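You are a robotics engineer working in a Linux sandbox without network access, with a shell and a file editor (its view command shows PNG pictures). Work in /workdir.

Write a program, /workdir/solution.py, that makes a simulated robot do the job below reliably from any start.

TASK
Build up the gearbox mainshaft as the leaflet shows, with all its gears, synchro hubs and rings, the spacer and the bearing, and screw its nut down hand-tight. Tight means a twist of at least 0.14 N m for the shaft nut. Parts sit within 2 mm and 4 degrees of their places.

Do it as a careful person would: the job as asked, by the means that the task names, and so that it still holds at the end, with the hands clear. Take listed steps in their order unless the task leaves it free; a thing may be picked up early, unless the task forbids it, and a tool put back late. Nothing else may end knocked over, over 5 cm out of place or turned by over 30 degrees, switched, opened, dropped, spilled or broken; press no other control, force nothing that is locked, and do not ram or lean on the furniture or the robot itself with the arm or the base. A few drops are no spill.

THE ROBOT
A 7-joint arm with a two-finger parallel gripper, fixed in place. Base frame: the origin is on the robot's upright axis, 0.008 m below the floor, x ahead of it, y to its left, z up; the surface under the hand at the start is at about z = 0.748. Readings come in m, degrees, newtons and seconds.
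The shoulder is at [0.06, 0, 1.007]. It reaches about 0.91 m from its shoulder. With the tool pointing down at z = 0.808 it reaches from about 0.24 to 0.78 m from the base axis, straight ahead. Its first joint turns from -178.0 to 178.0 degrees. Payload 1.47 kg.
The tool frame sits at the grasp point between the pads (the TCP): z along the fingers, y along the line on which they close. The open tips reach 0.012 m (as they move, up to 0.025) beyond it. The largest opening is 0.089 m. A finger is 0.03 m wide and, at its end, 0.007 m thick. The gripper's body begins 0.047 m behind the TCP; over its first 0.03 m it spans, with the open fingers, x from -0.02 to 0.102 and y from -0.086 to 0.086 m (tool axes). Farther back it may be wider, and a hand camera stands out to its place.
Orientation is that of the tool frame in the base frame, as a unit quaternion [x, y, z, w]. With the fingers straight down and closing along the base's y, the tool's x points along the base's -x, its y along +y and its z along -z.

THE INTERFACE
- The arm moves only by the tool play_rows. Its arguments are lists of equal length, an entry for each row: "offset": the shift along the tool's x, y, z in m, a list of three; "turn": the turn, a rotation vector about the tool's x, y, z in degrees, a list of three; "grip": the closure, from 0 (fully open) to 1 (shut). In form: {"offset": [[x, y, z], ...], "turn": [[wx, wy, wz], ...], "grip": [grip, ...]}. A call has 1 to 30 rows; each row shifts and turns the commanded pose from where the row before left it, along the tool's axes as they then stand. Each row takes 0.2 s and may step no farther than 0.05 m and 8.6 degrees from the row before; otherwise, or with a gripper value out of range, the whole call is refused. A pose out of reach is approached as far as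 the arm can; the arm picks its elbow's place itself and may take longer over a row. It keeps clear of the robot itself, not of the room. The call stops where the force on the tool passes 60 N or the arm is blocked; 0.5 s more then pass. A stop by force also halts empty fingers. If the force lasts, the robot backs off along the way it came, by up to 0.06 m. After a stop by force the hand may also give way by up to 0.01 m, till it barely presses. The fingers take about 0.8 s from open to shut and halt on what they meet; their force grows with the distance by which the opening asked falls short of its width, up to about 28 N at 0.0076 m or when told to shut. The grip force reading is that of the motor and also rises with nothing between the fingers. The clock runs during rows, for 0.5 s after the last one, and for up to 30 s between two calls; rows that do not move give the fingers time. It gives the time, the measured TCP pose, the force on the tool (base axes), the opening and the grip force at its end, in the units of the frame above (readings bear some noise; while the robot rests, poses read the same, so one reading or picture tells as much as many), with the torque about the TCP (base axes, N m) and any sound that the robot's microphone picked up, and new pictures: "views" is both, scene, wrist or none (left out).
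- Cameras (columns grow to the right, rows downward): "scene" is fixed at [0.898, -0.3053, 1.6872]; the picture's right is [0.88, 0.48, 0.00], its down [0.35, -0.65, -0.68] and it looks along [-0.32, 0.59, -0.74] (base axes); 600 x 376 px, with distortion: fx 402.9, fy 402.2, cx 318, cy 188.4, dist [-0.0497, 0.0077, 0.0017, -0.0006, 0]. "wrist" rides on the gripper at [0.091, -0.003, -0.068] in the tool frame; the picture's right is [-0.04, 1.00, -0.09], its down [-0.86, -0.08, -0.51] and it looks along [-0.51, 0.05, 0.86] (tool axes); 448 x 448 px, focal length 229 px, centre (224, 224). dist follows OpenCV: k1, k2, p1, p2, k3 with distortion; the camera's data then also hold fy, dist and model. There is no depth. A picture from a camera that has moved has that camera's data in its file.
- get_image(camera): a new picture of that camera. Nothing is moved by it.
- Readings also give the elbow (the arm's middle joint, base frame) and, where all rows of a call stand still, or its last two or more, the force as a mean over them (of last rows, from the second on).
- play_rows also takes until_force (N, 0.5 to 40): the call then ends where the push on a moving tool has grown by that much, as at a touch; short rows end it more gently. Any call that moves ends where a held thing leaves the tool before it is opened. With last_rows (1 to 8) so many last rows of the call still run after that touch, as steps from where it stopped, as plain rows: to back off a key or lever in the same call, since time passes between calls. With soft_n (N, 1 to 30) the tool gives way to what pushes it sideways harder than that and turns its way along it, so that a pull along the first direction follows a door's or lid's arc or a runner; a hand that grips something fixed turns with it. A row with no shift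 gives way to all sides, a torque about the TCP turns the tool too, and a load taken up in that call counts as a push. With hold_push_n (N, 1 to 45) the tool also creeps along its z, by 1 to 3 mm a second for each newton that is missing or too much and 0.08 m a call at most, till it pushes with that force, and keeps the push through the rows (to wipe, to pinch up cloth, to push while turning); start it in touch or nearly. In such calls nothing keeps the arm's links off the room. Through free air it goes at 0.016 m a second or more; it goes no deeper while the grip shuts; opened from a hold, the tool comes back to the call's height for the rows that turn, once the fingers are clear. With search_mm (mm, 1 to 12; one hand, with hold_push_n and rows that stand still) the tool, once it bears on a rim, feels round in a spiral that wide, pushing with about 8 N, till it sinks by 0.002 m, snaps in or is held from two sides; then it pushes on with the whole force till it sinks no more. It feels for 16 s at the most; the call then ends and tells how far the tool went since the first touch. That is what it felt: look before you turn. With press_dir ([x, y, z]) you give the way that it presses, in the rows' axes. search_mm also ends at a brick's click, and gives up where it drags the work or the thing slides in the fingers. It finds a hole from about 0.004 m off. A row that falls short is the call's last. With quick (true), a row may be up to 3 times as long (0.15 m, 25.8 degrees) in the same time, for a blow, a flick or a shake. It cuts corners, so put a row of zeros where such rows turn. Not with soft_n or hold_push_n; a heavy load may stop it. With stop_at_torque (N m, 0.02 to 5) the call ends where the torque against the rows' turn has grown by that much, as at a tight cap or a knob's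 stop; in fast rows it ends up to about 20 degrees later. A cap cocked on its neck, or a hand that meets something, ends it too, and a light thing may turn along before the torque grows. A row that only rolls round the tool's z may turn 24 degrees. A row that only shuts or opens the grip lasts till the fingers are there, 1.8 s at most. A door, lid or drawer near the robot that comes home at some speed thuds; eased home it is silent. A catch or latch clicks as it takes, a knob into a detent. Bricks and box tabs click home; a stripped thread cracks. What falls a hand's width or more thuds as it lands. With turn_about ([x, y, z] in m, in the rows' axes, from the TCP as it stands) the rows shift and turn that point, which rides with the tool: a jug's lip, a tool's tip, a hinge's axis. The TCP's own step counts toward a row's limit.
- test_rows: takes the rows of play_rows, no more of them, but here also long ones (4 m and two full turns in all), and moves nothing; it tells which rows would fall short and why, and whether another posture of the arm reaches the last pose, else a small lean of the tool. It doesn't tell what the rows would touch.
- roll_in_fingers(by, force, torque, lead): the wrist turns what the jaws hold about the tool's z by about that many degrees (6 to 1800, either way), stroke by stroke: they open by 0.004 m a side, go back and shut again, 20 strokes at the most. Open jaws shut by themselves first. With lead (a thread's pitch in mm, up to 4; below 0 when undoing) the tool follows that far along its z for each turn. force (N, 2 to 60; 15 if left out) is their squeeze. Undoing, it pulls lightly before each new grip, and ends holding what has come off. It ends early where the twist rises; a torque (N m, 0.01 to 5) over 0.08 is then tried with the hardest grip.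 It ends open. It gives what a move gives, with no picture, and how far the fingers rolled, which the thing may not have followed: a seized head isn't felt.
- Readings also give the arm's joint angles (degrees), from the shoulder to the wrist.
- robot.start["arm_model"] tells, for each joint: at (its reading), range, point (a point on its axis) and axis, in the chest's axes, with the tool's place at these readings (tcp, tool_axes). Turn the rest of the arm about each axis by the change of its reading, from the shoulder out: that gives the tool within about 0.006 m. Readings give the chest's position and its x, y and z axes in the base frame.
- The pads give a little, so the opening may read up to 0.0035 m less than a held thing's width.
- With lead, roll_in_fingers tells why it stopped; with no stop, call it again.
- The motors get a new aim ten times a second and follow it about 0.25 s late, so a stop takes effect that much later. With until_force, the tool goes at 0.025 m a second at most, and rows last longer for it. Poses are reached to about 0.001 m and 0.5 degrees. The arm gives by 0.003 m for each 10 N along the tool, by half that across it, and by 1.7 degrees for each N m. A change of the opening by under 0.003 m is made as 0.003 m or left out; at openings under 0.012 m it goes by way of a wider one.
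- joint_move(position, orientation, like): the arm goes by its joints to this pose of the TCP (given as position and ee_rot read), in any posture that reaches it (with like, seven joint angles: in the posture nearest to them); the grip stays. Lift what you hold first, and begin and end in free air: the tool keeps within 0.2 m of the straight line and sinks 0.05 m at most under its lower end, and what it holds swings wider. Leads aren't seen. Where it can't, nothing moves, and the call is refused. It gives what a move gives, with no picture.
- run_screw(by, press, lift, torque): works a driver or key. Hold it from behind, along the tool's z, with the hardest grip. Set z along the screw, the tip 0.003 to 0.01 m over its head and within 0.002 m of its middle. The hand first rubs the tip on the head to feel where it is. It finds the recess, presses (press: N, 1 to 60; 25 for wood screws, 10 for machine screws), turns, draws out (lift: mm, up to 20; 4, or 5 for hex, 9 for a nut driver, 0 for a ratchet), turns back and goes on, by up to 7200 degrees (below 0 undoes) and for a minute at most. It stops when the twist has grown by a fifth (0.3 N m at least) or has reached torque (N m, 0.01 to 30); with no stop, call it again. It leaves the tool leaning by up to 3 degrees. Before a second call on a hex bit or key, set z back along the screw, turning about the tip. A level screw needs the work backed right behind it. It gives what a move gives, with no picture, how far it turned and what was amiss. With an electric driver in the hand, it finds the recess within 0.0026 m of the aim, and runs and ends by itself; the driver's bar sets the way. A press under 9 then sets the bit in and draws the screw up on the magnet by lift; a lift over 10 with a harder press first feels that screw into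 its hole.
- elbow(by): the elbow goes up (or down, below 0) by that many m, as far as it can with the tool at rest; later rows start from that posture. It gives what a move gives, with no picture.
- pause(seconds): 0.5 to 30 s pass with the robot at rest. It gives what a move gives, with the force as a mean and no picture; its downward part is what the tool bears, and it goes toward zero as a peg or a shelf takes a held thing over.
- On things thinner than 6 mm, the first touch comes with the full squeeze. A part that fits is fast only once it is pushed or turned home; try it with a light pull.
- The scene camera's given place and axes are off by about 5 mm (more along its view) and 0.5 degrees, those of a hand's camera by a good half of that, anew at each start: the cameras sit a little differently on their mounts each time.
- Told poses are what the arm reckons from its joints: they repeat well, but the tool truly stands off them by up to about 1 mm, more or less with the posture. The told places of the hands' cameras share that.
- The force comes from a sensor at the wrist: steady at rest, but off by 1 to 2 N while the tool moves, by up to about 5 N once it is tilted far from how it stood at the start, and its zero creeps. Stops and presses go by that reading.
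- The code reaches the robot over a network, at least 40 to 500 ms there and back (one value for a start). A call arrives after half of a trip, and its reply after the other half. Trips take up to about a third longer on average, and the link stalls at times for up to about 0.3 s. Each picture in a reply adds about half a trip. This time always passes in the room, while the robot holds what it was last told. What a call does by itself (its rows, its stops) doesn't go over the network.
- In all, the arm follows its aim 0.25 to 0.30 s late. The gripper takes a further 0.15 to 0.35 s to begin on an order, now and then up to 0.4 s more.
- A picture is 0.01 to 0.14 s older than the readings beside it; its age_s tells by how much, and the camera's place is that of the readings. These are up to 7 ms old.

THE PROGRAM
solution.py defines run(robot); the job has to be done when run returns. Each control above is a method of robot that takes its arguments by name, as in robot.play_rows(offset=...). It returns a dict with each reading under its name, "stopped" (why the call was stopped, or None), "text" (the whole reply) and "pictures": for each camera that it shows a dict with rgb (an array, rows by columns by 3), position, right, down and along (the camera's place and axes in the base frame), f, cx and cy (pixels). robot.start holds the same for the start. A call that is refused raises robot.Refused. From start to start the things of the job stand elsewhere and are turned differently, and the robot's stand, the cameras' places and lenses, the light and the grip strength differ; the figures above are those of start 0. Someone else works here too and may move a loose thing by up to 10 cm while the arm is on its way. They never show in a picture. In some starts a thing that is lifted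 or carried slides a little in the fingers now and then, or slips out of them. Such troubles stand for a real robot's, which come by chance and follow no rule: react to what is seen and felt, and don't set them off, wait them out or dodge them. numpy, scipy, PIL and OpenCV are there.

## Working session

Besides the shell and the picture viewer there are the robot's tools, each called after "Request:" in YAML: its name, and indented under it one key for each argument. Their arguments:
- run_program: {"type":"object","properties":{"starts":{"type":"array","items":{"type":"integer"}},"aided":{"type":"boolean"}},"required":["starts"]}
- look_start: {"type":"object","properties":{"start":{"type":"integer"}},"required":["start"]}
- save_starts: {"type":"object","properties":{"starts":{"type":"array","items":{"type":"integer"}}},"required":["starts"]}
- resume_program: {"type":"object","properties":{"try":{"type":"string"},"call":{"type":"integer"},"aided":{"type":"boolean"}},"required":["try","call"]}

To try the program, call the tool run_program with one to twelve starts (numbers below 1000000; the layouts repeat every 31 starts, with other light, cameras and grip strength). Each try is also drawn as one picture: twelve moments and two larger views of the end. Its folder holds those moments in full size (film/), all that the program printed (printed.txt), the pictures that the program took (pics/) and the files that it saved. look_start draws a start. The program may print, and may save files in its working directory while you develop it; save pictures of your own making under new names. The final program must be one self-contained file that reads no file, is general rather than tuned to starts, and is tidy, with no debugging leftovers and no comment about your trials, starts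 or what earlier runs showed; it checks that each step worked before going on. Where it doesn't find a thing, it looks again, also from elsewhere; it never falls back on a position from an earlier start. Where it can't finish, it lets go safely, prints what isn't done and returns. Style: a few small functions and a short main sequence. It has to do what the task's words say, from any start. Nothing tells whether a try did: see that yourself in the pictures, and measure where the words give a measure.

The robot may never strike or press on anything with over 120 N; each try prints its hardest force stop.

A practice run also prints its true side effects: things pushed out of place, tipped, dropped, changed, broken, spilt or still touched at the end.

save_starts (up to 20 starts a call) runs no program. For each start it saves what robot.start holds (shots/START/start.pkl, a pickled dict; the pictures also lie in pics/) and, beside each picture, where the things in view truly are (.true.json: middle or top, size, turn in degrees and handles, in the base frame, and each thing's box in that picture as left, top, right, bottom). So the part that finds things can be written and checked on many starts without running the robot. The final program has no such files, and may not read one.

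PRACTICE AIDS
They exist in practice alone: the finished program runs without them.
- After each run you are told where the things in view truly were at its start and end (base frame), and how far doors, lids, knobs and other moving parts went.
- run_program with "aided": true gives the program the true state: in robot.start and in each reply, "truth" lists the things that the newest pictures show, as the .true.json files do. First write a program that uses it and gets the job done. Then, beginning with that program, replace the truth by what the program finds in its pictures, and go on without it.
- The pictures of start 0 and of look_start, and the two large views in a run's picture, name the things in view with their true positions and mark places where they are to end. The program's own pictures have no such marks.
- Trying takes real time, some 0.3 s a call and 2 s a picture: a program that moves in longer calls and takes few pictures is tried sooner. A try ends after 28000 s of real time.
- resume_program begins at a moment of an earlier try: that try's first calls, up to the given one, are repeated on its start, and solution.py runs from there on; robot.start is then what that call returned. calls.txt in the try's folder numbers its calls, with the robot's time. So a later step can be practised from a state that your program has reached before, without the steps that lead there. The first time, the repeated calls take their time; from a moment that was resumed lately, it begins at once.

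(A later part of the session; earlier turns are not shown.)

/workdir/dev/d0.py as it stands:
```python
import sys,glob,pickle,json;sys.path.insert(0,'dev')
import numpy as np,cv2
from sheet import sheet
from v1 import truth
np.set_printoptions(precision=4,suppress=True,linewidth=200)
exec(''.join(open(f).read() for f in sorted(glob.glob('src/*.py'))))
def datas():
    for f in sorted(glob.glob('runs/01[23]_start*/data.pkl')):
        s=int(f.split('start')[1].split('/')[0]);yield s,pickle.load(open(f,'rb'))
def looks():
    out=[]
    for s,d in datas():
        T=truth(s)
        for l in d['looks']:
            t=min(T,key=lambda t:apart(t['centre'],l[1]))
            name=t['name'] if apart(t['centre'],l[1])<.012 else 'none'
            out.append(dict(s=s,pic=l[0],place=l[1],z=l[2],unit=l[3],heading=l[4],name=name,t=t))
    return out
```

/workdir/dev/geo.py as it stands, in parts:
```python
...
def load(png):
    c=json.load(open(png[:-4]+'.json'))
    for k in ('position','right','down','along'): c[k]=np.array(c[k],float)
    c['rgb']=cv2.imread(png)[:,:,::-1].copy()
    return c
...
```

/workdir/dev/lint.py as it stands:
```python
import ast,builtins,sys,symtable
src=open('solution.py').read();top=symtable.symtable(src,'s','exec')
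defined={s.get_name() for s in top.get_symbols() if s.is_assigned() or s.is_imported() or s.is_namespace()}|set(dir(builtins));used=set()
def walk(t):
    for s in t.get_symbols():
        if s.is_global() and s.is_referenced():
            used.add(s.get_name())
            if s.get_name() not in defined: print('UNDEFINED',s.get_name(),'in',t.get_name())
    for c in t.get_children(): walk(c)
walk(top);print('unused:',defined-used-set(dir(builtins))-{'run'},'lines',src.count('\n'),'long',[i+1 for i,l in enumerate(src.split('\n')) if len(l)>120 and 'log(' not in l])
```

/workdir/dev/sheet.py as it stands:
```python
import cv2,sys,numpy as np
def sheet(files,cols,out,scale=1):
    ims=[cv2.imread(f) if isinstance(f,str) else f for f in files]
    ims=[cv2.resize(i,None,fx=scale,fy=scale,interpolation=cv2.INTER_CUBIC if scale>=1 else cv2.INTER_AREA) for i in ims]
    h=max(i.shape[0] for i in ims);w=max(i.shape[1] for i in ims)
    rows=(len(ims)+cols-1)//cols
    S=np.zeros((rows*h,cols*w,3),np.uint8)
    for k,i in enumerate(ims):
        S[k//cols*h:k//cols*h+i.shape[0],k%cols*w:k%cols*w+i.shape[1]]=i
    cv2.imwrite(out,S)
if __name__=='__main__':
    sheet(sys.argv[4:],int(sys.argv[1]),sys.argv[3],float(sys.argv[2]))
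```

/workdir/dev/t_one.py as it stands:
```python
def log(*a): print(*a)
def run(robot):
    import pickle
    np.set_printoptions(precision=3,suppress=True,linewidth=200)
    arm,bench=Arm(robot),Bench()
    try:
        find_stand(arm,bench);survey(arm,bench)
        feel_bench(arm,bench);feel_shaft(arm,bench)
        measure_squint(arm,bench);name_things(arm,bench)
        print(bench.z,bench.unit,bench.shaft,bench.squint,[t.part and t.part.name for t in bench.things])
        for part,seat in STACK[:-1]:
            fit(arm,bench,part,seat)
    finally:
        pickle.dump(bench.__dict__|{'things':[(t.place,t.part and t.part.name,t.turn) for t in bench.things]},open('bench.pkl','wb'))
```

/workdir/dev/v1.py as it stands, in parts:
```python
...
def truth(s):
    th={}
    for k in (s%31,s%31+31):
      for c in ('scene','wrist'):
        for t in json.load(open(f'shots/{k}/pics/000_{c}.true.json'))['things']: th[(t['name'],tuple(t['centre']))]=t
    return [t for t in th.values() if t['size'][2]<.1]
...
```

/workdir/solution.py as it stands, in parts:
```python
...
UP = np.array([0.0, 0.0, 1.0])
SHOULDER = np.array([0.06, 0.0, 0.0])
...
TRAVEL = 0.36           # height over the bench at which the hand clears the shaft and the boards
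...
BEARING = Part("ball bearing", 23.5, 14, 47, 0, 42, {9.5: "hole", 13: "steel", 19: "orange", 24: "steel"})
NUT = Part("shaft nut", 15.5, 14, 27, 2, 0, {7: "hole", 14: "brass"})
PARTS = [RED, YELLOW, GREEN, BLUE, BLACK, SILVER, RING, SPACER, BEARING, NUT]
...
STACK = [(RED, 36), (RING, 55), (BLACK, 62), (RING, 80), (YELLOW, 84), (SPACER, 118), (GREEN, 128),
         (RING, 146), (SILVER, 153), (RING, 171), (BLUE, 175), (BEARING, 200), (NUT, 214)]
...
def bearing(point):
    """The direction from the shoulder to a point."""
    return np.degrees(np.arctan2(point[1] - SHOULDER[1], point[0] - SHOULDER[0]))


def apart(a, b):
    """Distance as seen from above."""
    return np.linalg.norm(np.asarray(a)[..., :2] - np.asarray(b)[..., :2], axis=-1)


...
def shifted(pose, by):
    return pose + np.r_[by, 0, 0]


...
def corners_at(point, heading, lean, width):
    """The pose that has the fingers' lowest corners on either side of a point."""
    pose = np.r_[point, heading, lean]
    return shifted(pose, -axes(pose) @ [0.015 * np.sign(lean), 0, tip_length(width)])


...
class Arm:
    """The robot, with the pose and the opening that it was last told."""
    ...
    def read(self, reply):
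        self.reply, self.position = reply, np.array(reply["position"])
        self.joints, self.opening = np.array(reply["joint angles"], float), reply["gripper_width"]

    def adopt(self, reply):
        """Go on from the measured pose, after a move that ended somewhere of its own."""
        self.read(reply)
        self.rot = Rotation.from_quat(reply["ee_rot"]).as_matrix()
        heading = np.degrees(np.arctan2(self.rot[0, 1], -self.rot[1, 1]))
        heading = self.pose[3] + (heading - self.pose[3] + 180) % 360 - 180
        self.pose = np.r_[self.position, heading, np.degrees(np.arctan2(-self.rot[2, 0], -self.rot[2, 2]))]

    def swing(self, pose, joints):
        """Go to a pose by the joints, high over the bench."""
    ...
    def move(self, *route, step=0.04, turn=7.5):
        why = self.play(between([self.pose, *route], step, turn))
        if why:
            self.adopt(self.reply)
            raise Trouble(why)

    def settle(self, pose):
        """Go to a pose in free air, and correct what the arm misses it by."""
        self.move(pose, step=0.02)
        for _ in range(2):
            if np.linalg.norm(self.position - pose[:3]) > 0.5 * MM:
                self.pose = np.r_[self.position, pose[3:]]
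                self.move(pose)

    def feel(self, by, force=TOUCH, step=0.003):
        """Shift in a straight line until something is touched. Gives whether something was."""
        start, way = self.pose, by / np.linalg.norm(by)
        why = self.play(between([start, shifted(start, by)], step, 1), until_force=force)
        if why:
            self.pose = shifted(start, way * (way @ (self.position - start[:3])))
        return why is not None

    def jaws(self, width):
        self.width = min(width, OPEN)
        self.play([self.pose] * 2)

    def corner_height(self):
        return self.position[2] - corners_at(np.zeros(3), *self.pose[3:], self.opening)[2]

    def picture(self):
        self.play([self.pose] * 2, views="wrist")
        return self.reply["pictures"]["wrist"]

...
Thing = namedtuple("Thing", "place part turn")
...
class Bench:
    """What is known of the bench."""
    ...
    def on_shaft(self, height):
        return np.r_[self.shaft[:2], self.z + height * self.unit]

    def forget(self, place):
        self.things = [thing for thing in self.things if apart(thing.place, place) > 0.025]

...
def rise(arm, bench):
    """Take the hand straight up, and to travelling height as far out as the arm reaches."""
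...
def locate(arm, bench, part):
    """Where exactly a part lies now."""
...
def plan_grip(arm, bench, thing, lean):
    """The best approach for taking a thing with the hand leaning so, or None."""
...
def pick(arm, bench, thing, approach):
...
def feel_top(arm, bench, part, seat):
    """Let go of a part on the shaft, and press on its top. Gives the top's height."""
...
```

Request:
run_program:
  starts: [0,5]

```text
start 0: the program crashed; ended at 107 s after 49 calls; force stops 0; side effects: none; picture: runs/015_start0/film.png
truly, at the start (base frame, m): red ringed gear middle [0.276, 0.409, 0.761], turned -134.0 degrees; synchro ring middle [0.387, 0.649, 0.753], turned -159.0 degrees; black synchro hub middle [0.437, 0.289, 0.759], turned 135.0 degrees; synchro ring middle [0.532, 0.538, 0.753], turned -141.0 degrees; yellow ringed gear middle [0.765, 0.219, 0.765], turned 155.0 degrees; spacer collar middle [0.195, 0.513, 0.753], turned 33.0 degrees; green ringed gear middle [0.517, 0.294, 0.76], turned -20.0 degrees; synchro ring middle [0.648, 0.202, 0.753], turned -4.0 degrees; silver synchro hub middle [0.322, 0.568, 0.759], turned 26.0 degrees; synchro ring middle [0.643, 0.286, 0.753], turned -95.0 degrees; blue ringed gear middle [0.689, 0.378, 0.76], turned 116.0 degrees; ball bearing middle [0.779, 0.083, 0.755], turned -86.0 degrees; shaft nut middle [0.379, 0.465, 0.755], turned 83.0 degrees
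truly, at the end (base frame, m): red ringed gear middle [0.276, 0.409, 0.761], turned -134.0 degrees; synchro ring middle [0.387, 0.649, 0.753], turned -159.0 degrees; black synchro hub middle [0.437, 0.289, 0.759], turned 135.0 degrees; synchro ring middle [0.532, 0.538, 0.753], turned -141.0 degrees; yellow ringed gear middle [0.765, 0.219, 0.765], turned 155.0 degrees; spacer collar middle [0.195, 0.513, 0.753], turned 33.0 degrees; green ringed gear middle [0.517, 0.294, 0.76], turned -20.0 degrees; synchro ring middle [0.648, 0.202, 0.753], turned -4.0 degrees; silver synchro hub middle [0.322, 0.568, 0.759], turned 26.0 degrees; synchro ring middle [0.643, 0.286, 0.753], turned -95.0 degrees; blue ringed gear middle [0.689, 0.378, 0.76], turned 116.0 degrees; ball bearing middle [0.779, 0.083, 0.755], turned -86.0 degrees; shaft nut middle [0.379, 0.465, 0.755], turned 83.0 degrees
Traceback (most recent call last):
  File "solution.py", line 752, in run
    measure_squint(arm,bench);name_things(arm,bench)
                              ^^^^^^^^^^^
NameError: name 'name_things' is not defined

During handling of the above exception, another exception occurred:

Traceback (most recent call last):
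  File "solution.py", line 757, in run
    pickle.dump(bench.__dict__|{'things':[(t.place,t.part and t.part.name,t.turn) for t in bench.things]},open('bench.pkl','wb'))
    ~~~~~~~~~~~^^^^^^^^^^^^^^^^^^^^^^^^^^^^^^^^^^^^^^^^^^^^^^^^^^^^^^^^^^^^^^^^^^^^^^^^^^^^^^^^^^^^^^^^^^^^^^^^^^^^^^^^^^^^^^^^^^
_pickle.PicklingError: Can't pickle <class '<run_path>.Part'>: import of module '<run_path>' failed

start 5: the program crashed; ended at 105 s after 49 calls; force stops 0; side effects: none; picture: runs/015_start5/film.png
truly, at the start (base frame, m): red ringed gear middle [0.467, 0.516, 0.763], turned -4.0 degrees; synchro ring middle [0.591, 0.075, 0.755], turned -102.0 degrees; black synchro hub middle [0.468, 0.17, 0.761], turned 164.0 degrees; synchro ring middle [0.544, 0.419, 0.755], turned -153.0 degrees; yellow ringed gear middle [0.634, 0.181, 0.767], turned -170.0 degrees; spacer collar middle [0.461, 0.347, 0.755], turned -57.0 degrees; green ringed gear middle [0.329, 0.319, 0.762], turned -48.0 degrees; synchro ring middle [0.09, 0.693, 0.755], turned 12.0 degrees; silver synchro hub middle [0.076, 0.56, 0.761], turned 97.0 degrees; synchro ring middle [0.415, 0.239, 0.755], turned -82.0 degrees; blue ringed gear middle [0.533, 0.294, 0.762], turned -122.0 degrees; ball bearing middle [-0.062, 0.64, 0.757], turned 142.0 degrees; shaft nut middle [0.162, 0.484, 0.757], turned 63.0 degrees
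truly, at the end (base frame, m): red ringed gear middle [0.467, 0.516, 0.763], turned -4.0 degrees; synchro ring middle [0.591, 0.075, 0.755], turned -102.0 degrees; black synchro hub middle [0.468, 0.17, 0.761], turned 164.0 degrees; synchro ring middle [0.544, 0.419, 0.755], turned -153.0 degrees; yellow ringed gear middle [0.634, 0.181, 0.767], turned -170.0 degrees; spacer collar middle [0.461, 0.347, 0.755], turned -57.0 degrees; green ringed gear middle [0.329, 0.319, 0.762], turned -48.0 degrees; synchro ring middle [0.09, 0.693, 0.755], turned 12.0 degrees; silver synchro hub middle [0.076, 0.56, 0.761], turned 97.0 degrees; synchro ring middle [0.415, 0.239, 0.755], turned -82.0 degrees; blue ringed gear middle [0.533, 0.294, 0.762], turned -122.0 degrees; ball bearing middle [-0.062, 0.64, 0.757], turned 142.0 degrees; shaft nut middle [0.162, 0.484, 0.757], turned 63.0 degrees
Traceback (most recent call last):
  File "solution.py", line 752, in run
    measure_squint(arm,bench);name_things(arm,bench)
                              ^^^^^^^^^^^
NameError: name 'name_things' is not defined

During handling of the above exception, another exception occurred:

Traceback (most recent call last):
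  File "solution.py", line 757, in run
    pickle.dump(bench.__dict__|{'things':[(t.place,t.part and t.part.name,t.turn) for t in bench.things]},open('bench.pkl','wb'))
    ~~~~~~~~~~~^^^^^^^^^^^^^^^^^^^^^^^^^^^^^^^^^^^^^^^^^^^^^^^^^^^^^^^^^^^^^^^^^^^^^^^^^^^^^^^^^^^^^^^^^^^^^^^^^^^^^^^^^^^^^^^^^^
_pickle.PicklingError: Can't pickle <class '<run_path>.Part'>: import of module '<run_path>' failed
```

```bash
cd /workdir && sed -i 's/name_things(arm,bench)/take_stock(arm,bench)/; s/|{.things.:/|{"to_do":len(bench.to_do),"things":/; s/fit(arm,bench,part,seat)/fit(arm,bench,part,seat);bench.to_do.pop(0)/' dev/t_one.py && cat src/*.py dev/t_one.py > solution.py && python3 dev/lint.py && cat > dev/p1.py <<'EOF'
exec(open('dev/d0.py').read())
import time
class R: start=pickle.load(open('shots/0/start.pkl','rb'))
key={'red':0,'yel':1,'gre':2,'blu':3,'bla':4,'sil':5,'syn':6,'spa':7,'bal':8,'sha':9}
for s,d in datas():
    R.start=pickle.load(open(f'shots/{s}/start.pkl','rb'));arm=Arm(R);b=Bench();b.__dict__.update(d['bench'])
    T={tuple(np.round(t['centre'][:2],2)):t for t in truth(s)}.values()
    b.things=[]
    for t in T: b.forget(t['centre']);b.things.append(Thing(np.array(t['centre']),PARTS[key[t['name'][:3]]],t['yaw']))
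    t0=time.time();o=[]
    for t in b.things:
        a=plan_grip(arm,b,t,t.part.lean)
        o.append('%s %.2f '%(t.part.name[:3],apart(t.place,SHOULDER))+('%.0f/%.0f'%(a.route[2][3]-bearing(t.place),a.room*1000) if a else 'NONE'))
    print(s,'%.0fs'%(time.time()-t0),' | '.join(o))
EOF
python3 dev/p1.py
```

```text
unused: set() lines 757 long [691, 714, 725, 757]
7 2s red 0.34 -15/22 | syn 0.67 -135/19 | bla 0.85 NONE | syn 0.46 -15/22 | yel 0.49 -60/53 | spa 0.68 -135/15 | gre 0.48 60/18 | sil 0.78 120/14 | syn 0.65 120/56 | blu 0.41 60/16 | bal 0.83 150/17 | sha 0.65 NONE | syn 0.41 0/52
1 2s red 0.71 135/19 | syn 0.78 -135/48 | bla 0.59 -90/18 | syn 0.63 -105/70 | yel 0.38 -15/13 | spa 0.45 135/16 | gre 0.45 -30/39 | syn 0.49 -60/33 | sil 0.66 105/13 | syn 0.63 -105/43 | blu 0.58 -90/56 | bal 0.41 0/28 | sha 0.60 -1/37
10 2s red 0.65 120/40 | syn 0.69 NONE | bla 0.70 105/19 | syn 0.52 75/17 | yel 0.59 135/20 | spa 0.44 30/17 | gre 0.65 -105/12 | syn 0.47 90/12 | sil 0.62 105/37 | syn 0.50 -90/14 | blu 0.74 -135/39 | bal 0.62 -150/14 | sha 0.51 -83/21
11 3s red 0.67 -120/14 | syn 0.50 -135/11 | bla 0.54 -75/21 | syn 0.54 90/21 | yel 0.80 150/27 | spa 0.53 -120/13 | gre 0.56 90/13 | syn 0.50 -60/26 | sil 0.48 -105/13 | syn 0.59 -105/15 | blu 0.67 135/24 | bal 0.64 120/25 | sha 0.67 -64/15
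2 2s red 0.61 105/73 | syn 0.50 45/14 | bla 0.41 15/15 | syn 0.67 -135/24 | yel 0.62 -105/31 | spa 0.36 15/4 | gre 0.32 -45/21 | syn 0.34 -75/9 | sil 0.36 0/37 | syn 0.55 75/100 | blu 0.56 90/40 | bal 0.43 30/33 | sha 0.58 NONE
3 3s red 0.76 135/59 | syn 0.43 15/19 | bla 0.44 -90/14 | syn 0.76 135/20 | yel 0.60 105/27 | spa 0.52 75/21 | gre 0.59 90/42 | syn 0.45 30/23 | sil 0.46 75/15 | syn 0.65 -120/40 | blu 0.69 135/54 | bal 0.62 -105/33 | sha 0.51 -14/44
4 2s red 0.65 -120/113 | syn 0.68 -120/16 | bla 0.72 135/45 | syn 0.58 -90/24 | yel 0.52 75/15 | spa 0.79 165/22 | gre 0.68 -135/38 | syn 0.78 -135/29 | sil 0.56 -90/15 | syn 0.68 -135/22 | blu 0.47 -60/13 | bal 0.50 -60/36 | sha 0.78 NONE
5 2s red 0.66 -120/17 | syn 0.54 -90/41 | bla 0.44 -45/15 | syn 0.64 -105/21 | yel 0.60 -90/31 | spa 0.53 -45/12 | gre 0.42 -60/13 | syn 0.69 -135/34 | sil 0.56 -90/42 | syn 0.43 60/17 | blu 0.56 90/14 | bal 0.65 120/85 | sha 0.49 -15/42
6 2s red 0.44 30/43 | syn 0.39 105/21 | bla 0.53 -105/37 | syn 0.51 75/78 | yel 0.57 -90/44 | spa 0.44 -45/13 | gre 0.67 135/45 | syn 0.35 -30/27 | sil 0.57 -90/16 | syn 0.59 NONE | blu 0.49 60/28 | bal 0.73 135/73 | sha 0.44 -27/35
8 3s red 0.71 135/13 | syn 0.42 0/23 | bla 0.53 -75/36 | syn 0.62 -105/20 | yel 0.41 -60/14 | spa 0.51 60/42 | gre 0.62 105/36 | syn 0.71 -165/23 | sil 0.61 -60/11 | syn 0.66 90/14 | blu 0.60 -105/32 | bal 0.51 60/35 | sha 0.62 21/86
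9 2s red 0.73 -135/16 | syn 0.45 -75/18 | bla 0.73 135/14 | syn 0.64 -90/16 | yel 0.68 135/16 | spa 0.64 120/14 | gre 0.50 60/28 | syn 0.56 -90/27 | sil 0.80 135/5 | syn 0.52 -120/11 | blu 0.69 90/8 | bal 0.68 -135/19 | sha 0.58 14/32
```

Request:
run_program:
  starts: [0,5]

```text
start 0: the program crashed; ended at 933 s after 467 calls; force stops 0; side effects: none; picture: runs/016_start0/film.png
truly, at the start (base frame, m): red ringed gear middle [0.276, 0.409, 0.761], turned -134.0 degrees; synchro ring middle [0.387, 0.649, 0.753], turned -159.0 degrees; black synchro hub middle [0.437, 0.289, 0.759], turned 135.0 degrees; synchro ring middle [0.532, 0.538, 0.753], turned -141.0 degrees; yellow ringed gear middle [0.765, 0.219, 0.765], turned 155.0 degrees; spacer collar middle [0.195, 0.513, 0.753], turned 33.0 degrees; green ringed gear middle [0.517, 0.294, 0.76], turned -20.0 degrees; synchro ring middle [0.648, 0.202, 0.753], turned -4.0 degrees; silver synchro hub middle [0.322, 0.568, 0.759], turned 26.0 degrees; synchro ring middle [0.643, 0.286, 0.753], turned -95.0 degrees; blue ringed gear middle [0.689, 0.378, 0.76], turned 116.0 degrees; ball bearing middle [0.779, 0.083, 0.755], turned -86.0 degrees; shaft nut middle [0.379, 0.465, 0.755], turned 83.0 degrees
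truly, at the end (base frame, m): red ringed gear middle [0.477, 0.413, 0.796], turned -76.0 degrees; ball bearing middle [0.745, 0.116, 0.755], turned -72.0 degrees; mainshaft chart middle [0.903, 0.453, 0.872], turned -32.0 degrees
row 18: the force on the tool changed by as much as was asked; the commanded pose now lies on the row's line, as far along as the tool got
  width 38.1
  stop 0.4 heading 164.7 w 38.1 [-0.2 -0.2  0.5] [-0.05 -0.07 -0.01]
  top off by -0.5
pick green gear r 0.54 aside -75 room 29 corner -0.4 None
  width 66.2
  stop 44.9 heading -75.3 w 66.2 [-0.1  0.6 -3. ] [-0.12 -0.03  0.03]
  stop 21.7 heading -75.3 w 66.2 [-2.   1.4 -3.2] [-0.02 -0.01 -0.01]
  stop 22.4 heading -75.3 w 66.2 [-1.4 -0.1 -2.2] [-0.1  -0.03  0.03]
  stop 22.5 heading -75.3 w 66.2 [-2.   1.7 -2.5] [-0.03  0.    0.01]
  stop 22.1 heading -75.3 w 66.2 [-1.  -1.5 -2.4] [-0.11 -0.03  0.03]
  stop -0.2 heading -75.3 w 66.2 [-0.9  2.4 -2.3] [-0.06 -0.03  0.02]
  top off by -0.1
pick synchro ring r 0.71 aside 120 room 13 corner -0.4 None
  width 54.3
  stop 7.2 heading 164.7 w 54.3 [-0.7  0.7  0.3] [-0.12 -0.04 -0.04]
  stop 0.6 heading 164.7 w 54.3 [-0.6  0.7  0.6] [-0.08 -0.08 -0.02]
  top off by -0.1
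pick silver hub r 0.63 aside 105 room 32 corner -0.6 None
  width 59.7
  stop 19.4 heading 164.7 w 59.7 [-1.4  0.5 -3.6] [-0.08 -0.05 -0.01]
  stop 15.7 heading 169.7 w 59.7 [-1.   0.2 -3. ] [-0.08 -0.05 -0.02]
  stop 16.5 heading 174.7 w 59.7 [-1.6  0.1 -3.4] [-0.1  -0.03 -0.02]
  stop -0.6 heading 171.7 w 59.7 [-0.9  0.7 -2.8] [-0.08  0.05 -0.06]
  top off by -0.2
pick synchro ring r 0.73 aside 135 room 95 corner -0.3 None
  width 54.9
  stop 0.5 heading 164.7 w 54.9 [-1.4 -0.6  5.3] [-0.1   0.02  0.  ]
  top off by -0.3
pick blue gear r 0.73 aside -135 room 55 corner -1.3 None
  width 58.1
  stop -0.9 heading -75.3 w 57.8 [-1.9  0.8  3.6] [-0.15  0.05 -0.03]
  top off by -0.3
pick ball bearing r 0.69 aside 135 room 131 corner -0.3 None
  width 45.5
Traceback (most recent call last):
  File "solution.py", line 755, in run
    fit(arm,bench,part,seat);bench.to_do.pop(0)
    ~~~^^^^^^^^^^^^^^^^^^^^^
  File "solution.py", line 736, in fit
    pick(arm, bench, thing, approach)
    ~~~~^^^^^^^^^^^^^^^^^^^^^^^^^^^^^
  File "solution.py", line 686, in pick
    arm.move(approach.route[0])
    ~~~~~~~~^^^^^^^^^^^^^^^^^^^
  File "solution.py", line 161, in move
    raise Trouble(why)
<run_path>.Trouble: stopped in row 5: the held thing left the tool; the commanded pose is now the measured one

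start 5: the program crashed; ended at 978 s after 495 calls; force stops 0; side effects: gb bearing is still touched; picture: runs/016_start5/film.png
truly, at the start (base frame, m): red ringed gear middle [0.467, 0.516, 0.763], turned -4.0 degrees; synchro ring middle [0.591, 0.075, 0.755], turned -102.0 degrees; black synchro hub middle [0.468, 0.17, 0.761], turned 164.0 degrees; synchro ring middle [0.544, 0.419, 0.755], turned -153.0 degrees; yellow ringed gear middle [0.634, 0.181, 0.767], turned -170.0 degrees; spacer collar middle [0.461, 0.347, 0.755], turned -57.0 degrees; green ringed gear middle [0.329, 0.319, 0.762], turned -48.0 degrees; synchro ring middle [0.09, 0.693, 0.755], turned 12.0 degrees; silver synchro hub middle [0.076, 0.56, 0.761], turned 97.0 degrees; synchro ring middle [0.415, 0.239, 0.755], turned -82.0 degrees; blue ringed gear middle [0.533, 0.294, 0.762], turned -122.0 degrees; ball bearing middle [-0.062, 0.64, 0.757], turned 142.0 degrees; shaft nut middle [0.162, 0.484, 0.757], turned 63.0 degrees
truly, at the end (base frame, m): red ringed gear middle [0.328, 0.459, 0.8], turned 3.0 degrees; synchro ring middle [0.328, 0.459, 0.837], turned -95.0 degrees; black synchro hub middle [0.328, 0.459, 0.825], turned 142.0 degrees; synchro ring middle [0.328, 0.459, 0.905], turned -149.0 degrees; yellow ringed gear middle [0.328, 0.459, 0.854], turned -143.0 degrees; green ringed gear middle [0.328, 0.46, 0.894], turned -113.0 degrees; synchro ring middle [0.329, 0.459, 0.931], turned -1.0 degrees; silver synchro hub middle [0.328, 0.459, 0.919], turned 23.0 degrees; synchro ring middle [0.328, 0.46, 0.811], turned 4.0 degrees; blue ringed gear middle [0.328, 0.459, 0.943], turned -125.0 degrees; ball bearing middle [0.328, 0.459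, 0.972], turned 102.0 degrees; shaft nut middle [0.162, 0.484, 0.757], turned 63.0 degrees
top -2.0 heading -79.2 w 58.5 [-0.3 -4.4  1.9] [-0.04 -0.03  0.01]
  top off by 0.0
pick synchro ring r 0.69 aside -135 room 63 corner -0.1 None
  width 55.0
  stop 0.0 heading -60.2 w 55.0 [-1.8  0.   5.8] [-0.09 -0.05 -0.04]
  top off by -0.1
pick blue gear r 0.56 aside -90 room 169 corner -1.3 None
  width 58.5
  stop -0.5 heading -60.2 w 58.5 [-0.4  0.   1.1] [-0.12 -0.08  0.  ]
  top off by -0.2
pick ball bearing r 0.65 aside -120 room 132 corner -0.0 None
  width 45.6
  stop 10.7 heading -60.2 w 45.6 [ 0.5  0.8 -1.4] [-0.07 -0.07 -0.02]
  stop 9.6 heading -60.2 w 45.6 [-0.3  2.7 -0.7] [ 0.03 -0.07  0.01]
  stop 9.6 heading -60.2 w 45.6 [ 0.1 -0.7 -1.2] [-0.08 -0.08  0.  ]
  stop 9.6 heading -60.2 w 45.6 [-0.4  1.1  0. ] [-0.09 -0.04  0.05]
  stop 9.7 heading -60.2 w 45.6 [ 0.6 -0.9 -2.1] [-0.09 -0.02  0.07]
  stop 9.8 heading -60.2 w 45.6 [ 0.2 -0.9 -0.6] [-0.06  0.01  0.05]
  stop 9.9 heading -60.2 w 45.6 [ 0.1 -0.9  0.2] [-0.16 -0.01  0.09]
  stop 9.8 heading -60.2 w 45.6 [-0.4  2.6  0.6] [-0.09 -0.01  0.05]
  stop 9.8 heading -60.2 w 45.6 [-0.7  2.9  1.1] [-0.1  -0.05  0.01]
  stop 9.8 heading -60.2 w 45.6 [-0.4  2.7  1.1] [ 0.01 -0.04 -0.04]
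  stop 9.8 heading -60.2 w 45.6 [-0.5  2.8  1.4] [-0.03 -0.07 -0.03]
  stop 9.7 heading -60.2 w 45.6 [-0.5  2.5  1.3] [-0.01  0.    0.08]
  stop 9.7 heading -60.2 w 45.6 [-0.5  2.4  1.7] [-0.09  0.03  0.08]
  stop 9.7 heading -60.2 w 45.6 [-0.7  2.8  1.4] [-0.03 -0.04  0.  ]
  stop 9.6 heading -60.2 w 45.6 [-0.3  3.1  1.5] [-0.03 -0.01  0.07]
  stop 9.6 heading -60.2 w 45.6 [-0.6  3.1  1.5] [-0.02  0.    0.07]
  stop 9.5 heading -60.2 w 45.6 [-1.   3.1  1.2] [ 0.06 -0.08 -0.05]
  stop 9.5 heading -60.2 w 45.6 [-1.2  3.6  1.4] [ 0.01 -0.09 -0.03]
  stop 9.5 heading -60.2 w 45.6 [-1.   3.2  2.2] [-0.13 -0.02  0.04]
  stop 9.5 heading -60.2 w 45.6 [-0.9  3.2  1.7] [-0.08 -0.01  0.05]
Traceback (most recent call last):
  File "solution.py", line 755, in run
    fit(arm,bench,part,seat);bench.to_do.pop(0)
    ~~~^^^^^^^^^^^^^^^^^^^^^
  File "solution.py", line 738, in fit
    slide_down(arm, bench, part, seat)
    ~~~~~~~~~~^^^^^^^^^^^^^^^^^^^^^^^^
  File "solution.py", line 718, in slide_down
    raise Trouble(f"the {part.name} does not go down")
<run_path>.Trouble: the ball bearing does not go down
```

```bash
cd /workdir && cut -c1-90 runs/016_start0/printed.txt | head -36; cut -c1-90 runs/016_start5/printed.txt | head -62
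```

```text
0.7483088408142293 0.0009913225018823787 [0.477 0.413 0.748] (-0.0003721396228026622+0.000
pick red gear r 0.46 aside 45 room 25 corner -0.6 None
  width 43.9
  stop 0.0 heading 164.7 w 43.9 [ 1.2 -0.9  0.3] [ 0.06 -0.08 -0.04]
  top off by -0.2
pick synchro ring r 0.62 aside 105 room 14 corner -0.2 None
  width 54.6
  stop 0.8 heading 164.7 w 53.6 [0.1 0.3 0.3] [-0.07  0.03 -0.01]
  top off by -0.3
pick black hub r 0.47 aside 120 room 16 corner -2.6 None
  width 59.4
  stop 14.7 heading 164.7 w 59.4 [-1.   0.6 -2.9] [-0.04  0.02 -0.02]
  stop 14.4 heading 169.7 w 59.4 [-1.9  0.4 -3. ] [-0.04  0.02 -0.05]
  stop 15.5 heading 174.7 w 59.4 [-1.   0.6 -3.3] [-0.06  0.01 -0.06]
  stop 13.8 heading 171.7 w 59.4 [-0.7  0.5 -2.9] [-0.04  0.04 -0.05]
  stop -1.8 heading 168.7 w 59.4 [-4.1 -2.2  1.1] [-0.06  0.01 -0.02]
  top off by -0.0
pick synchro ring r 0.65 aside -120 room 29 corner -0.4 None
  width 54.9
  stop 0.8 heading -75.3 w 54.9 [0.1 0.6 1.1] [-0.05 -0.02  0.05]
  top off by -0.2
pick yellow gear r 0.74 aside 135 room 30 corner -0.9 None
  width 73.9
  stop 0.7 heading 164.7 w 73.9 [-1.2  0.2 -4. ] [-0.03 -0.09 -0.01]
  top off by -0.1
pick spacer collar r 0.53 aside 75 room 73 corner -0.1 stopped in row 18: the force on the
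  width 38.1
  stop 0.4 heading 164.7 w 38.1 [-0.2 -0.2  0.5] [-0.05 -0.07 -0.01]
  top off by -0.5
pick green gear r 0.54 aside -75 room 29 corner -0.4 None
  width 66.2
  stop 44.9 heading -75.3 w 66.2 [-0.1  0.6 -3. ] [-0.12 -0.03  0.03]
  stop 21.7 heading -75.3 w 66.2 [-2.   1.4 -3.2] [-0.02 -0.01 -0.01]
  stop 22.4 heading -75.3 w 66.2 [-1.4 -0.1 -2.2] [-0.1  -0.03  0.03]
  stop 22.5 heading -75.3 w 66.2 [-2.   1.7 -2.5] [-0.03  0.    0.01]
  stop 22.1 heading -75.3 w 66.2 [-1.  -1.5 -2.4] [-0.11 -0.03  0.03]
0.7497216394195569 0.0010323039333928422 [0.328 0.46  0.75 ] (-0.001291235697108996-0.0028
pick red gear r 0.66 aside -120 room 17 corner -0.3 None
  width 43.8
  stop 0.1 heading -60.2 w 43.8 [-1.5  1.3 -2.6] [-0.03  0.    0.03]
  top off by 0.0
pick synchro ring r 0.43 aside 60 room 17 corner -0.0 stopped in row 18: the force on the 
  width 54.6
  stop 0.8 heading 179.8 w 54.6 [-0.3  0.4  4.9] [-0.16  0.01 -0.05]
  top off by -0.1
pick black hub r 0.44 aside -45 room 14 corner -3.0 None
  width 59.7
  stop 18.1 heading -60.2 w 59.7 [ 0.1 -1.2 -2. ] [-0.11 -0.08  0.  ]
  stop 18.1 heading -55.2 w 59.7 [ 0.5 -1.5 -2.8] [ 0.   -0.05 -0.01]
  stop 17.4 heading -50.2 w 59.3 [ 0.2 -0.6 -2.8] [-0.04 -0.05  0.  ]
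  stop -2.0 heading -45.2 w 59.3 [-0.6 -4.7  1.3] [-0.06 -0.05  0.  ]
  top off by -0.1
pick synchro ring r 0.54 aside -75 room 13 corner -0.2 None
  width 54.6
  stop 0.5 heading -60.2 w 54.6 [ 0.2 -0.6  0.9] [-0.01 -0.04 -0.02]
  top off by -0.0
pick yellow gear r 0.60 aside -105 room 62 corner -1.1 None
  width 73.2
  stop -0.5 heading -60.2 w 73.2 [-2.3  0.1  1.1] [-0.12  0.1  -0.01]
  top off by -0.0
pick spacer collar r 0.53 aside -45 room 12 corner 0.1 None
  width 37.6
  stop 0.4 heading -60.2 w 37.6 [-0.5  0.7  1.9] [-0.04 -0.05 -0.01]
  top off by -0.1
pick green gear r 0.42 aside -45 room 18 corner -0.3 stopped in row 18: the force on the t
  width 66.3
  stop -0.1 heading -60.2 w 66.3 [-0.3 -2.   1.8] [-0.13  0.03 -0.02]
  top off by 0.1
pick synchro ring r 0.64 aside -105 room 22 corner -0.4 None
  width 55.0
  stop -0.0 heading -60.2 w 55.0 [0. 0. 1.] [-0.08 -0.01  0.03]
  top off by -0.4
pick silver hub r 0.56 aside -90 room 35 corner -1.4 None
  width 59.3
  stop 18.6 heading -60.2 w 58.9 [ 0.7 -2.8 -2.2] [-0.16 -0.1   0.01]
  stop 19.4 heading -55.2 w 58.9 [ 0.3 -1.5 -3. ] [-0.1  -0.11 -0.04]
  stop 19.4 heading -58.2 w 58.9 [ 0.5 -1.6 -2.4] [-0.12 -0.12 -0.03]
  stop 18.9 heading -61.2 w 58.9 [ 0.1 -1.9 -2.9] [-0.1  -0.07  0.  ]
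  stop 18.4 heading -64.2 w 58.9 [ 0.6 -1.1 -2.8] [-0.14 -0.06  0.  ]
  stop 16.7 heading -67.2 w 58.9 [ 0.9 -1.3 -2.2] [-0.12 -0.04  0.01]
  stop 15.9 heading -70.2 w 58.9 [ 0.5 -1.5 -2. ] [-0.12 -0.1  -0.03]
  stop 15.2 heading -73.2 w 58.5 [ 0.9 -1.3 -2.3] [-0.08 -0.03 -0.01]
  stop 14.1 heading -76.2 w 58.5 [ 0.6 -1.1 -2.8] [-0.07 -0.04 -0.08]
  stop -2.0 heading -79.2 w 58.5 [-0.3 -4.4  1.9] [-0.04 -0.03  0.01]
  top off by 0.0
pick synchro ring r 0.69 aside -135 room 63 corner -0.1 None
  width 55.0
  stop 0.0 heading -60.2 w 55.0 [-1.8  0.   5.8] [-0.09 -0.05 -0.04]
  top off by -0.1
pick blue gear r 0.56 aside -90 room 169 corner -1.3 None
  width 58.5
  stop -0.5 heading -60.2 w 58.5 [-0.4  0.   1.1] [-0.12 -0.08  0.  ]
  top off by -0.2
pick ball bearing r 0.65 aside -120 room 132 corner -0.0 None
  width 45.6
  stop 10.7 heading -60.2 w 45.6 [ 0.5  0.8 -1.4] [-0.07 -0.07 -0.02]
  stop 9.6 heading -60.2 w 45.6 [-0.3  2.7 -0.7] [ 0.03 -0.07  0.01]
  stop 9.6 heading -60.2 w 45.6 [ 0.1 -0.7 -1.2] [-0.08 -0.08  0.  ]
```

View /workdir/runs/016_start5/film.png

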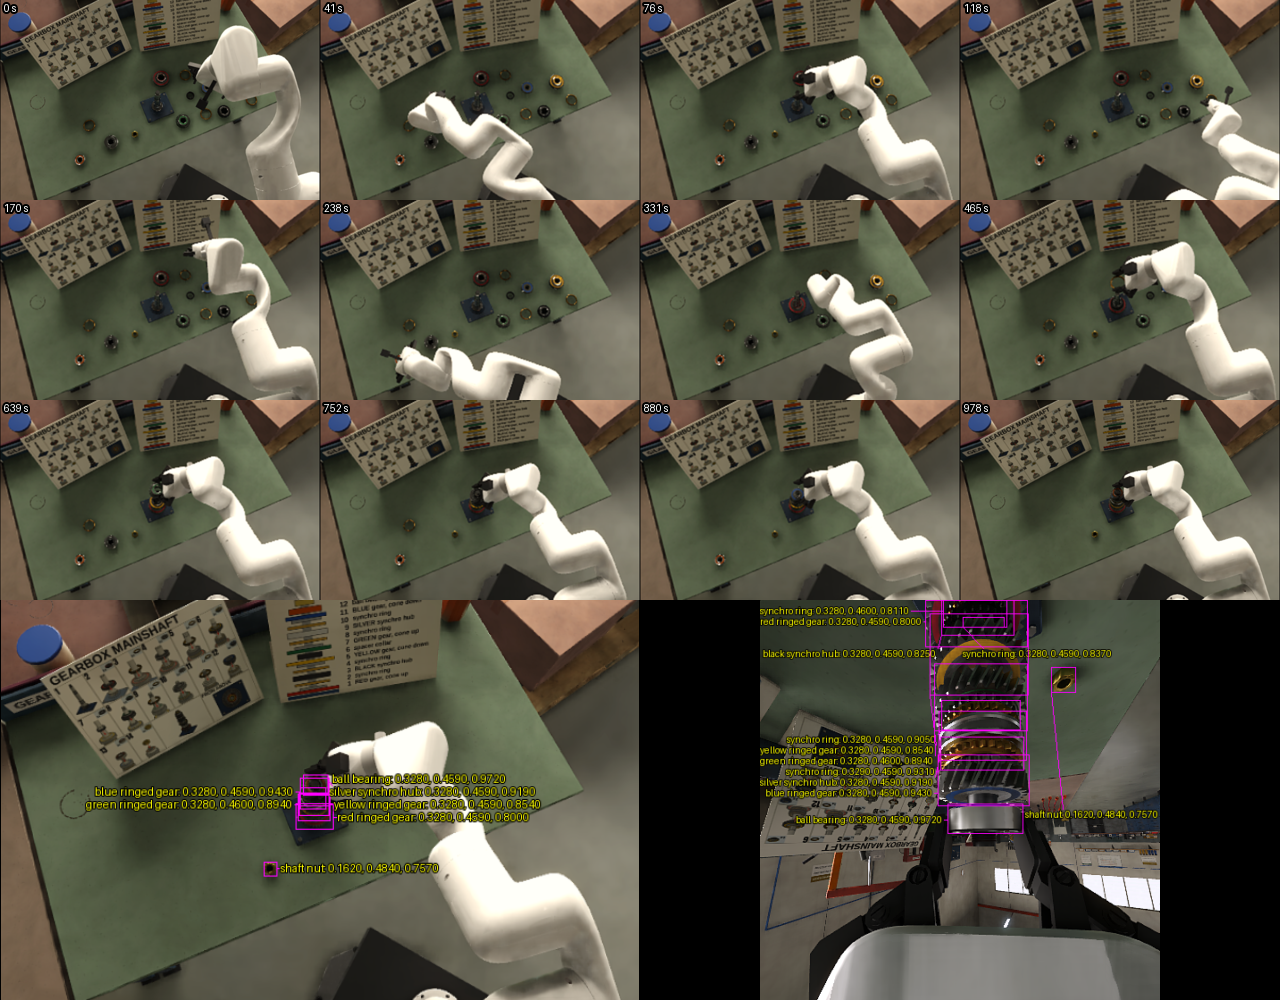

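```bash
cd /workdir
cat > dev/mkresume.py <<'EOF'
import sys,pickle,glob,numpy as np
from scipy.spatial.transform import Rotation
np.set_printoptions(threshold=10**6,precision=6,linewidth=10**5)
run,h=sys.argv[1:3];b=pickle.load(open(run+'/bench.pkl','rb'));s=int(run.split('start')[1].split('_')[0])
import os
if 'start' in b: st=b.pop('start')
else: st=pickle.load(open(f'shots/{s}/start.pkl','rb'))
st={k:st[k] for k in('arm_model','chest position','position','ee_rot','joint angles','gripper_width')}|{'pictures':{'wrist':{'position':np.array(st['pictures']['wrist']['position'])}}}
src=''.join(open(f).read() for f in sorted(glob.glob('src/*.py')))
src+=f'''
from numpy import array
def log(*a): print(*a)
def restore(robot):
    np.set_printoptions(precision=3,suppress=True,linewidth=200)
    class R: start={st!r}
    arm=Arm(R);arm.robot=robot;arm.pose[3]=bearing(robot.start['position']);arm.adopt(robot.start)
    arm.width=0 if robot.start['finger_force']>8 else robot.start['gripper_width']
    bench=Bench();bench.__dict__.update({b!r})
    bench.to_do=STACK[-bench.to_do:] if bench.to_do else STACK[-1:]
    bench.things=[Thing(p,next((q for q in PARTS if q.name==n),None),t) for p,n,t in bench.things]
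    return arm,bench
'''+open(h).read()
open('solution.py','w').write(src)
EOF
cat > dev/t_nut.py <<'EOF'
def upright_over_shaft(arm,bench,width,height):
    outward=bearing(bench.shaft)
    rise(arm,bench)
    arm.swing(np.r_[bench.shaft[:2], bench.z + TRAVEL - 0.04, outward, 0], [outward, 20, 0, 60, 0, 100, 0])
    arm.jaws(width)
    arm.settle(corners_at(bench.on_shaft(height),outward,0,width))
def run(robot):
    arm,bench=restore(robot)
    H=lambda:(arm.corner_height()-bench.z)/bench.unit
    print('top',feel_top(arm,bench,BEARING,200))
    upright_over_shaft(arm,bench,.023,235)
    arm.feel(-.03*UP);print('touch %.1f'%H(),arm.reply['contact_force'])
    for f in (10,20,30,40,40):
        arm.feel(-.03*UP,force=f,step=.001);print(f,'%.1f'%H(),arm.reply['contact_force'],arm.reply['text'][:0],arm.reply.get('sound'))
    print(arm.reply['text'])
    thing=locate(arm,bench,NUT);ap=plan_grip(arm,bench,thing,0)
    pick(arm,bench,thing,ap)
    over=corners_at(bench.on_shaft(240),bearing(bench.shaft),0,arm.opening)
    arm.move(shifted(over,(arm.pose[2]-over[2])*UP));arm.settle(over)
    arm.feel(-.03*UP,step=.002);print('nut touch %.1f'%H(),arm.reply['contact_force'],arm.position)
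    arm.picture()
    for k in range(5):
        r=robot.roll_in_fingers(by=360 if k==0 else 1800,force=20,torque=.25,lead=1.5);arm.adopt(r);arm.width=arm.opening
        print('%.1f'%H(),r['text'] if k==0 else {k:v for k,v in r.items() if k not in('text','pictures','chest axes','chest position','elbow','ee_rot')})
        arm.picture()
        if r['stopped'] and 'no stop' not in r['stopped']: break
    rise(arm,bench)
EOF
python3 dev/mkresume.py runs/016_start5 dev/t_nut.py && python3 dev/lint.py | cut -c1-200; tail -2 runs/016_start5/calls.txt
```

```text
unused: {'find_stand', 'feel_shaft', 'feel_bench', 'fit', 'measure_squint'} lines 1205 long [691, 714, 725, 749, 752, 1175, 1192, 1201, 1202]
494 977.2 s play_rows
495 978.3 s play_rows
```

Request:
resume_program:
  try: "016_start5"
  call: 457

```text
start 5: the program crashed; ended at 1090 s after 78 calls; force stops 0; side effects: none; picture: runs/017_start5/film.png
truly, at the start (base frame, m): red ringed gear middle [0.467, 0.516, 0.763], turned -4.0 degrees; synchro ring middle [0.591, 0.075, 0.755], turned -102.0 degrees; black synchro hub middle [0.468, 0.17, 0.761], turned 164.0 degrees; synchro ring middle [0.544, 0.419, 0.755], turned -153.0 degrees; yellow ringed gear middle [0.634, 0.181, 0.767], turned -170.0 degrees; spacer collar middle [0.461, 0.347, 0.755], turned -57.0 degrees; green ringed gear middle [0.329, 0.319, 0.762], turned -48.0 degrees; synchro ring middle [0.09, 0.693, 0.755], turned 12.0 degrees; silver synchro hub middle [0.076, 0.56, 0.761], turned 97.0 degrees; synchro ring middle [0.415, 0.239, 0.755], turned -82.0 degrees; blue ringed gear middle [0.533, 0.294, 0.762], turned -122.0 degrees; ball bearing middle [-0.062, 0.64, 0.757], turned 142.0 degrees; shaft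 nut middle [0.162, 0.484, 0.757], turned 63.0 degrees
truly, at the end (base frame, m): red ringed gear middle [0.328, 0.459, 0.8], turned 3.0 degrees; synchro ring middle [0.328, 0.459, 0.837], turned -95.0 degrees; black synchro hub middle [0.328, 0.459, 0.825], turned 142.0 degrees; synchro ring middle [0.328, 0.459, 0.905], turned -149.0 degrees; yellow ringed gear middle [0.328, 0.459, 0.854], turned -143.0 degrees; green ringed gear middle [0.328, 0.46, 0.894], turned -113.0 degrees; silver synchro hub middle [0.328, 0.459, 0.919], turned 23.0 degrees; synchro ring middle [0.328, 0.46, 0.811], turned 4.0 degrees; blue ringed gear middle [0.328, 0.459, 0.943], turned -125.0 degrees; ball bearing middle [0.328, 0.459, 0.963], turned 102.0 degrees; shaft nut middle [0.162, 0.484, 0.757], turned 63.0 degrees
top 223.49357210837852
touch 223.5 [-0.6, 0.1, 1.7]
10 223.5 [-0.3, 0.2, 1.7]  None
20 219.3 [-1.1, 0.0, 2.0]  None
30 214.1 [-0.7, 0.2, 1.5]  None
40 213.9 [-1.2, 0.1, 2.7]  None
40 213.9 [-1.3, 0.2, 1.6]  None
t: 970.4
position: [0.3285, 0.4594, 0.9954]
ee_rot: [0.867, 0.499, 0.001, 0.0]
contact_force: [-1.3, 0.2, 1.6]
ft_torque: [-0.06, -0.17, -0.03]
gripper_width: 0.0188
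finger_force: 1.9
joint angles: [60.0, 10.9, -0.3, 98.8, 0.0, 70.1, -0.1]
elbow: [0.1137, 0.093, 1.285]
joints allow a turn about the tool's z of: [180.0, -180.0]
chest position: [-0.0001, -0.0002, 1.0071]
chest axes: [[1.0, 0.0, 0.0], [0.0, 1.0, 0.0001], [0.0, -0.0001, 1.0]]
stopped in row 27: the force on the tool changed by as much as was asked; the commanded pose now lies on the row's line, as far along as the tool got
Traceback (most recent call last):
  File "solution.py", line 1194, in run
    thing=locate(arm,bench,NUT);ap=plan_grip(arm,bench,thing,0)
  File "solution.py", line 583, in locate
    take_stock(arm, bench)
    ~~~~~~~~~~^^^^^^^^^^^^
  File "solution.py", line 576, in take_stock
    raise Trouble("not to be found: " + ", ".join(bench.missing()))
<run_path>.Trouble: not to be found: ball bearing
```

```bash
cd /workdir && grep -n "970.4" runs/017_start5/calls.txt; python3 - <<'EOF'
s=open('dev/t_nut.py').read()
i=s.index("    print('top'");j=s.index("    thing=locate")
open('dev/t_nut.py','w').write(s[:i]+"    bench.to_do=STACK[-1:]\n"+s[j:])
EOF
python3 dev/mkresume.py runs/016_start5 dev/t_nut.py && python3 dev/lint.py | grep UNDEF
```

```text
473:473 970.4 s play_rows
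```

Request:
resume_program:
  try: "017_start5"
  call: 473

```text
start 5: the program ran to its end; ended at 1209 s after 32 calls; force stops 0; side effects: none; picture: runs/018_start5/film.png
truly, at the start (base frame, m): red ringed gear middle [0.467, 0.516, 0.763], turned -4.0 degrees; synchro ring middle [0.591, 0.075, 0.755], turned -102.0 degrees; black synchro hub middle [0.468, 0.17, 0.761], turned 164.0 degrees; synchro ring middle [0.544, 0.419, 0.755], turned -153.0 degrees; yellow ringed gear middle [0.634, 0.181, 0.767], turned -170.0 degrees; spacer collar middle [0.461, 0.347, 0.755], turned -57.0 degrees; green ringed gear middle [0.329, 0.319, 0.762], turned -48.0 degrees; synchro ring middle [0.09, 0.693, 0.755], turned 12.0 degrees; silver synchro hub middle [0.076, 0.56, 0.761], turned 97.0 degrees; synchro ring middle [0.415, 0.239, 0.755], turned -82.0 degrees; blue ringed gear middle [0.533, 0.294, 0.762], turned -122.0 degrees; ball bearing middle [-0.062, 0.64, 0.757], turned 142.0 degrees; shaft nut middle [0.162, 0.484, 0.757], turned 63.0 degrees
truly, at the end (base frame, m): red ringed gear middle [0.328, 0.459, 0.8], turned 3.0 degrees; yellow ringed gear middle [0.328, 0.459, 0.854], turned -143.0 degrees; green ringed gear middle [0.328, 0.46, 0.894], turned -113.0 degrees; synchro ring middle [0.329, 0.459, 0.931], turned -1.0 degrees; silver synchro hub middle [0.328, 0.459, 0.919], turned 23.0 degrees; blue ringed gear middle [0.328, 0.459, 0.943], turned -125.0 degrees; ball bearing middle [0.328, 0.459, 0.963], turned 102.0 degrees; shaft nut middle [0.328, 0.459, 0.979], turned -85.0 degrees
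pick shaft nut r 0.50 aside 13 room 53 corner -1.8 None
  width 27.0
nut touch 226.6 [-0.3, 0.7, 1.3] [0.328 0.46  1.009]
226.6 t: 1037.8
position: [0.3277, 0.4595, 1.0072]
ee_rot: [0.867, 0.498, 0.003, -0.001]
contact_force: [-0.4, 0.5, 0.8]
mean force: [-0.45, 0.38, 0.85]
ft_torque: [-0.1, -0.08, 0.0]
gripper_width: 0.042
finger_force: 0.0
joint angles: [51.9, 10.5, 8.8, 97.6, -1.8, 71.7, 1.4]
elbow: [0.1179, 0.0872, 1.2861]
chest position: [-0.0001, -0.0001, 1.0071]
chest axes: [[1.0, 0.0, 0.0], [0.0, 1.0, 0.0], [0.0, 0.0, 1.0]]
fingers rolled: 360.0
strokes: 4
223.1 {'stopped': None, 't': 1105.3, 'position': [0.3278, 0.4593, 1.0036], 'contact_force': [-0.4, 0.6, 0.9], 'mean force': [-0.52, 0.7, 0.92], 'ft_torque': [-0.13, -0.08, 0.0], 'gripper_width': 0.042, 'finger_force': 0.2, 'joint angles': [48.1, 11.2, 13.0, 97.3, -2.7, 72.1, 152.4], 'fingers rolled': 1050.0, 'strokes': 7}
220.1 {'stopped': None, 't': 1168.8, 'position': [0.3281, 0.4592, 1.0005], 'contact_force': [-0.3, 0.7, 1.0], 'mean force': [-0.34, 0.46, 0.85], 'ft_torque': [-0.14, -0.05, 0.01], 'gripper_width': 0.042, 'finger_force': 0.0, 'joint angles': [46.1, 11.2, 14.6, 98.0, -2.1, 71.2, 152.4], 'fingers rolled': 900.0, 'strokes': 6}
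218.7 {'stopped': 'the twist at the wrist rose to the torque asked for', 't': 1206.4, 'position': [0.3281, 0.4595, 0.999], 'contact_force': [-0.4, 0.4, 1.0], 'mean force': [-0.43, 0.54, 0.85], 'ft_torque': [-0.1, -0.08, 0.01], 'gripper_width': 0.0428, 'finger_force': 0.1, 'joint angles': [39.7, 11.7, 22.6, 98.2, -5.6, 71.1, 66.3], 'fingers rolled': 309.0, 'strokes': 4}
```

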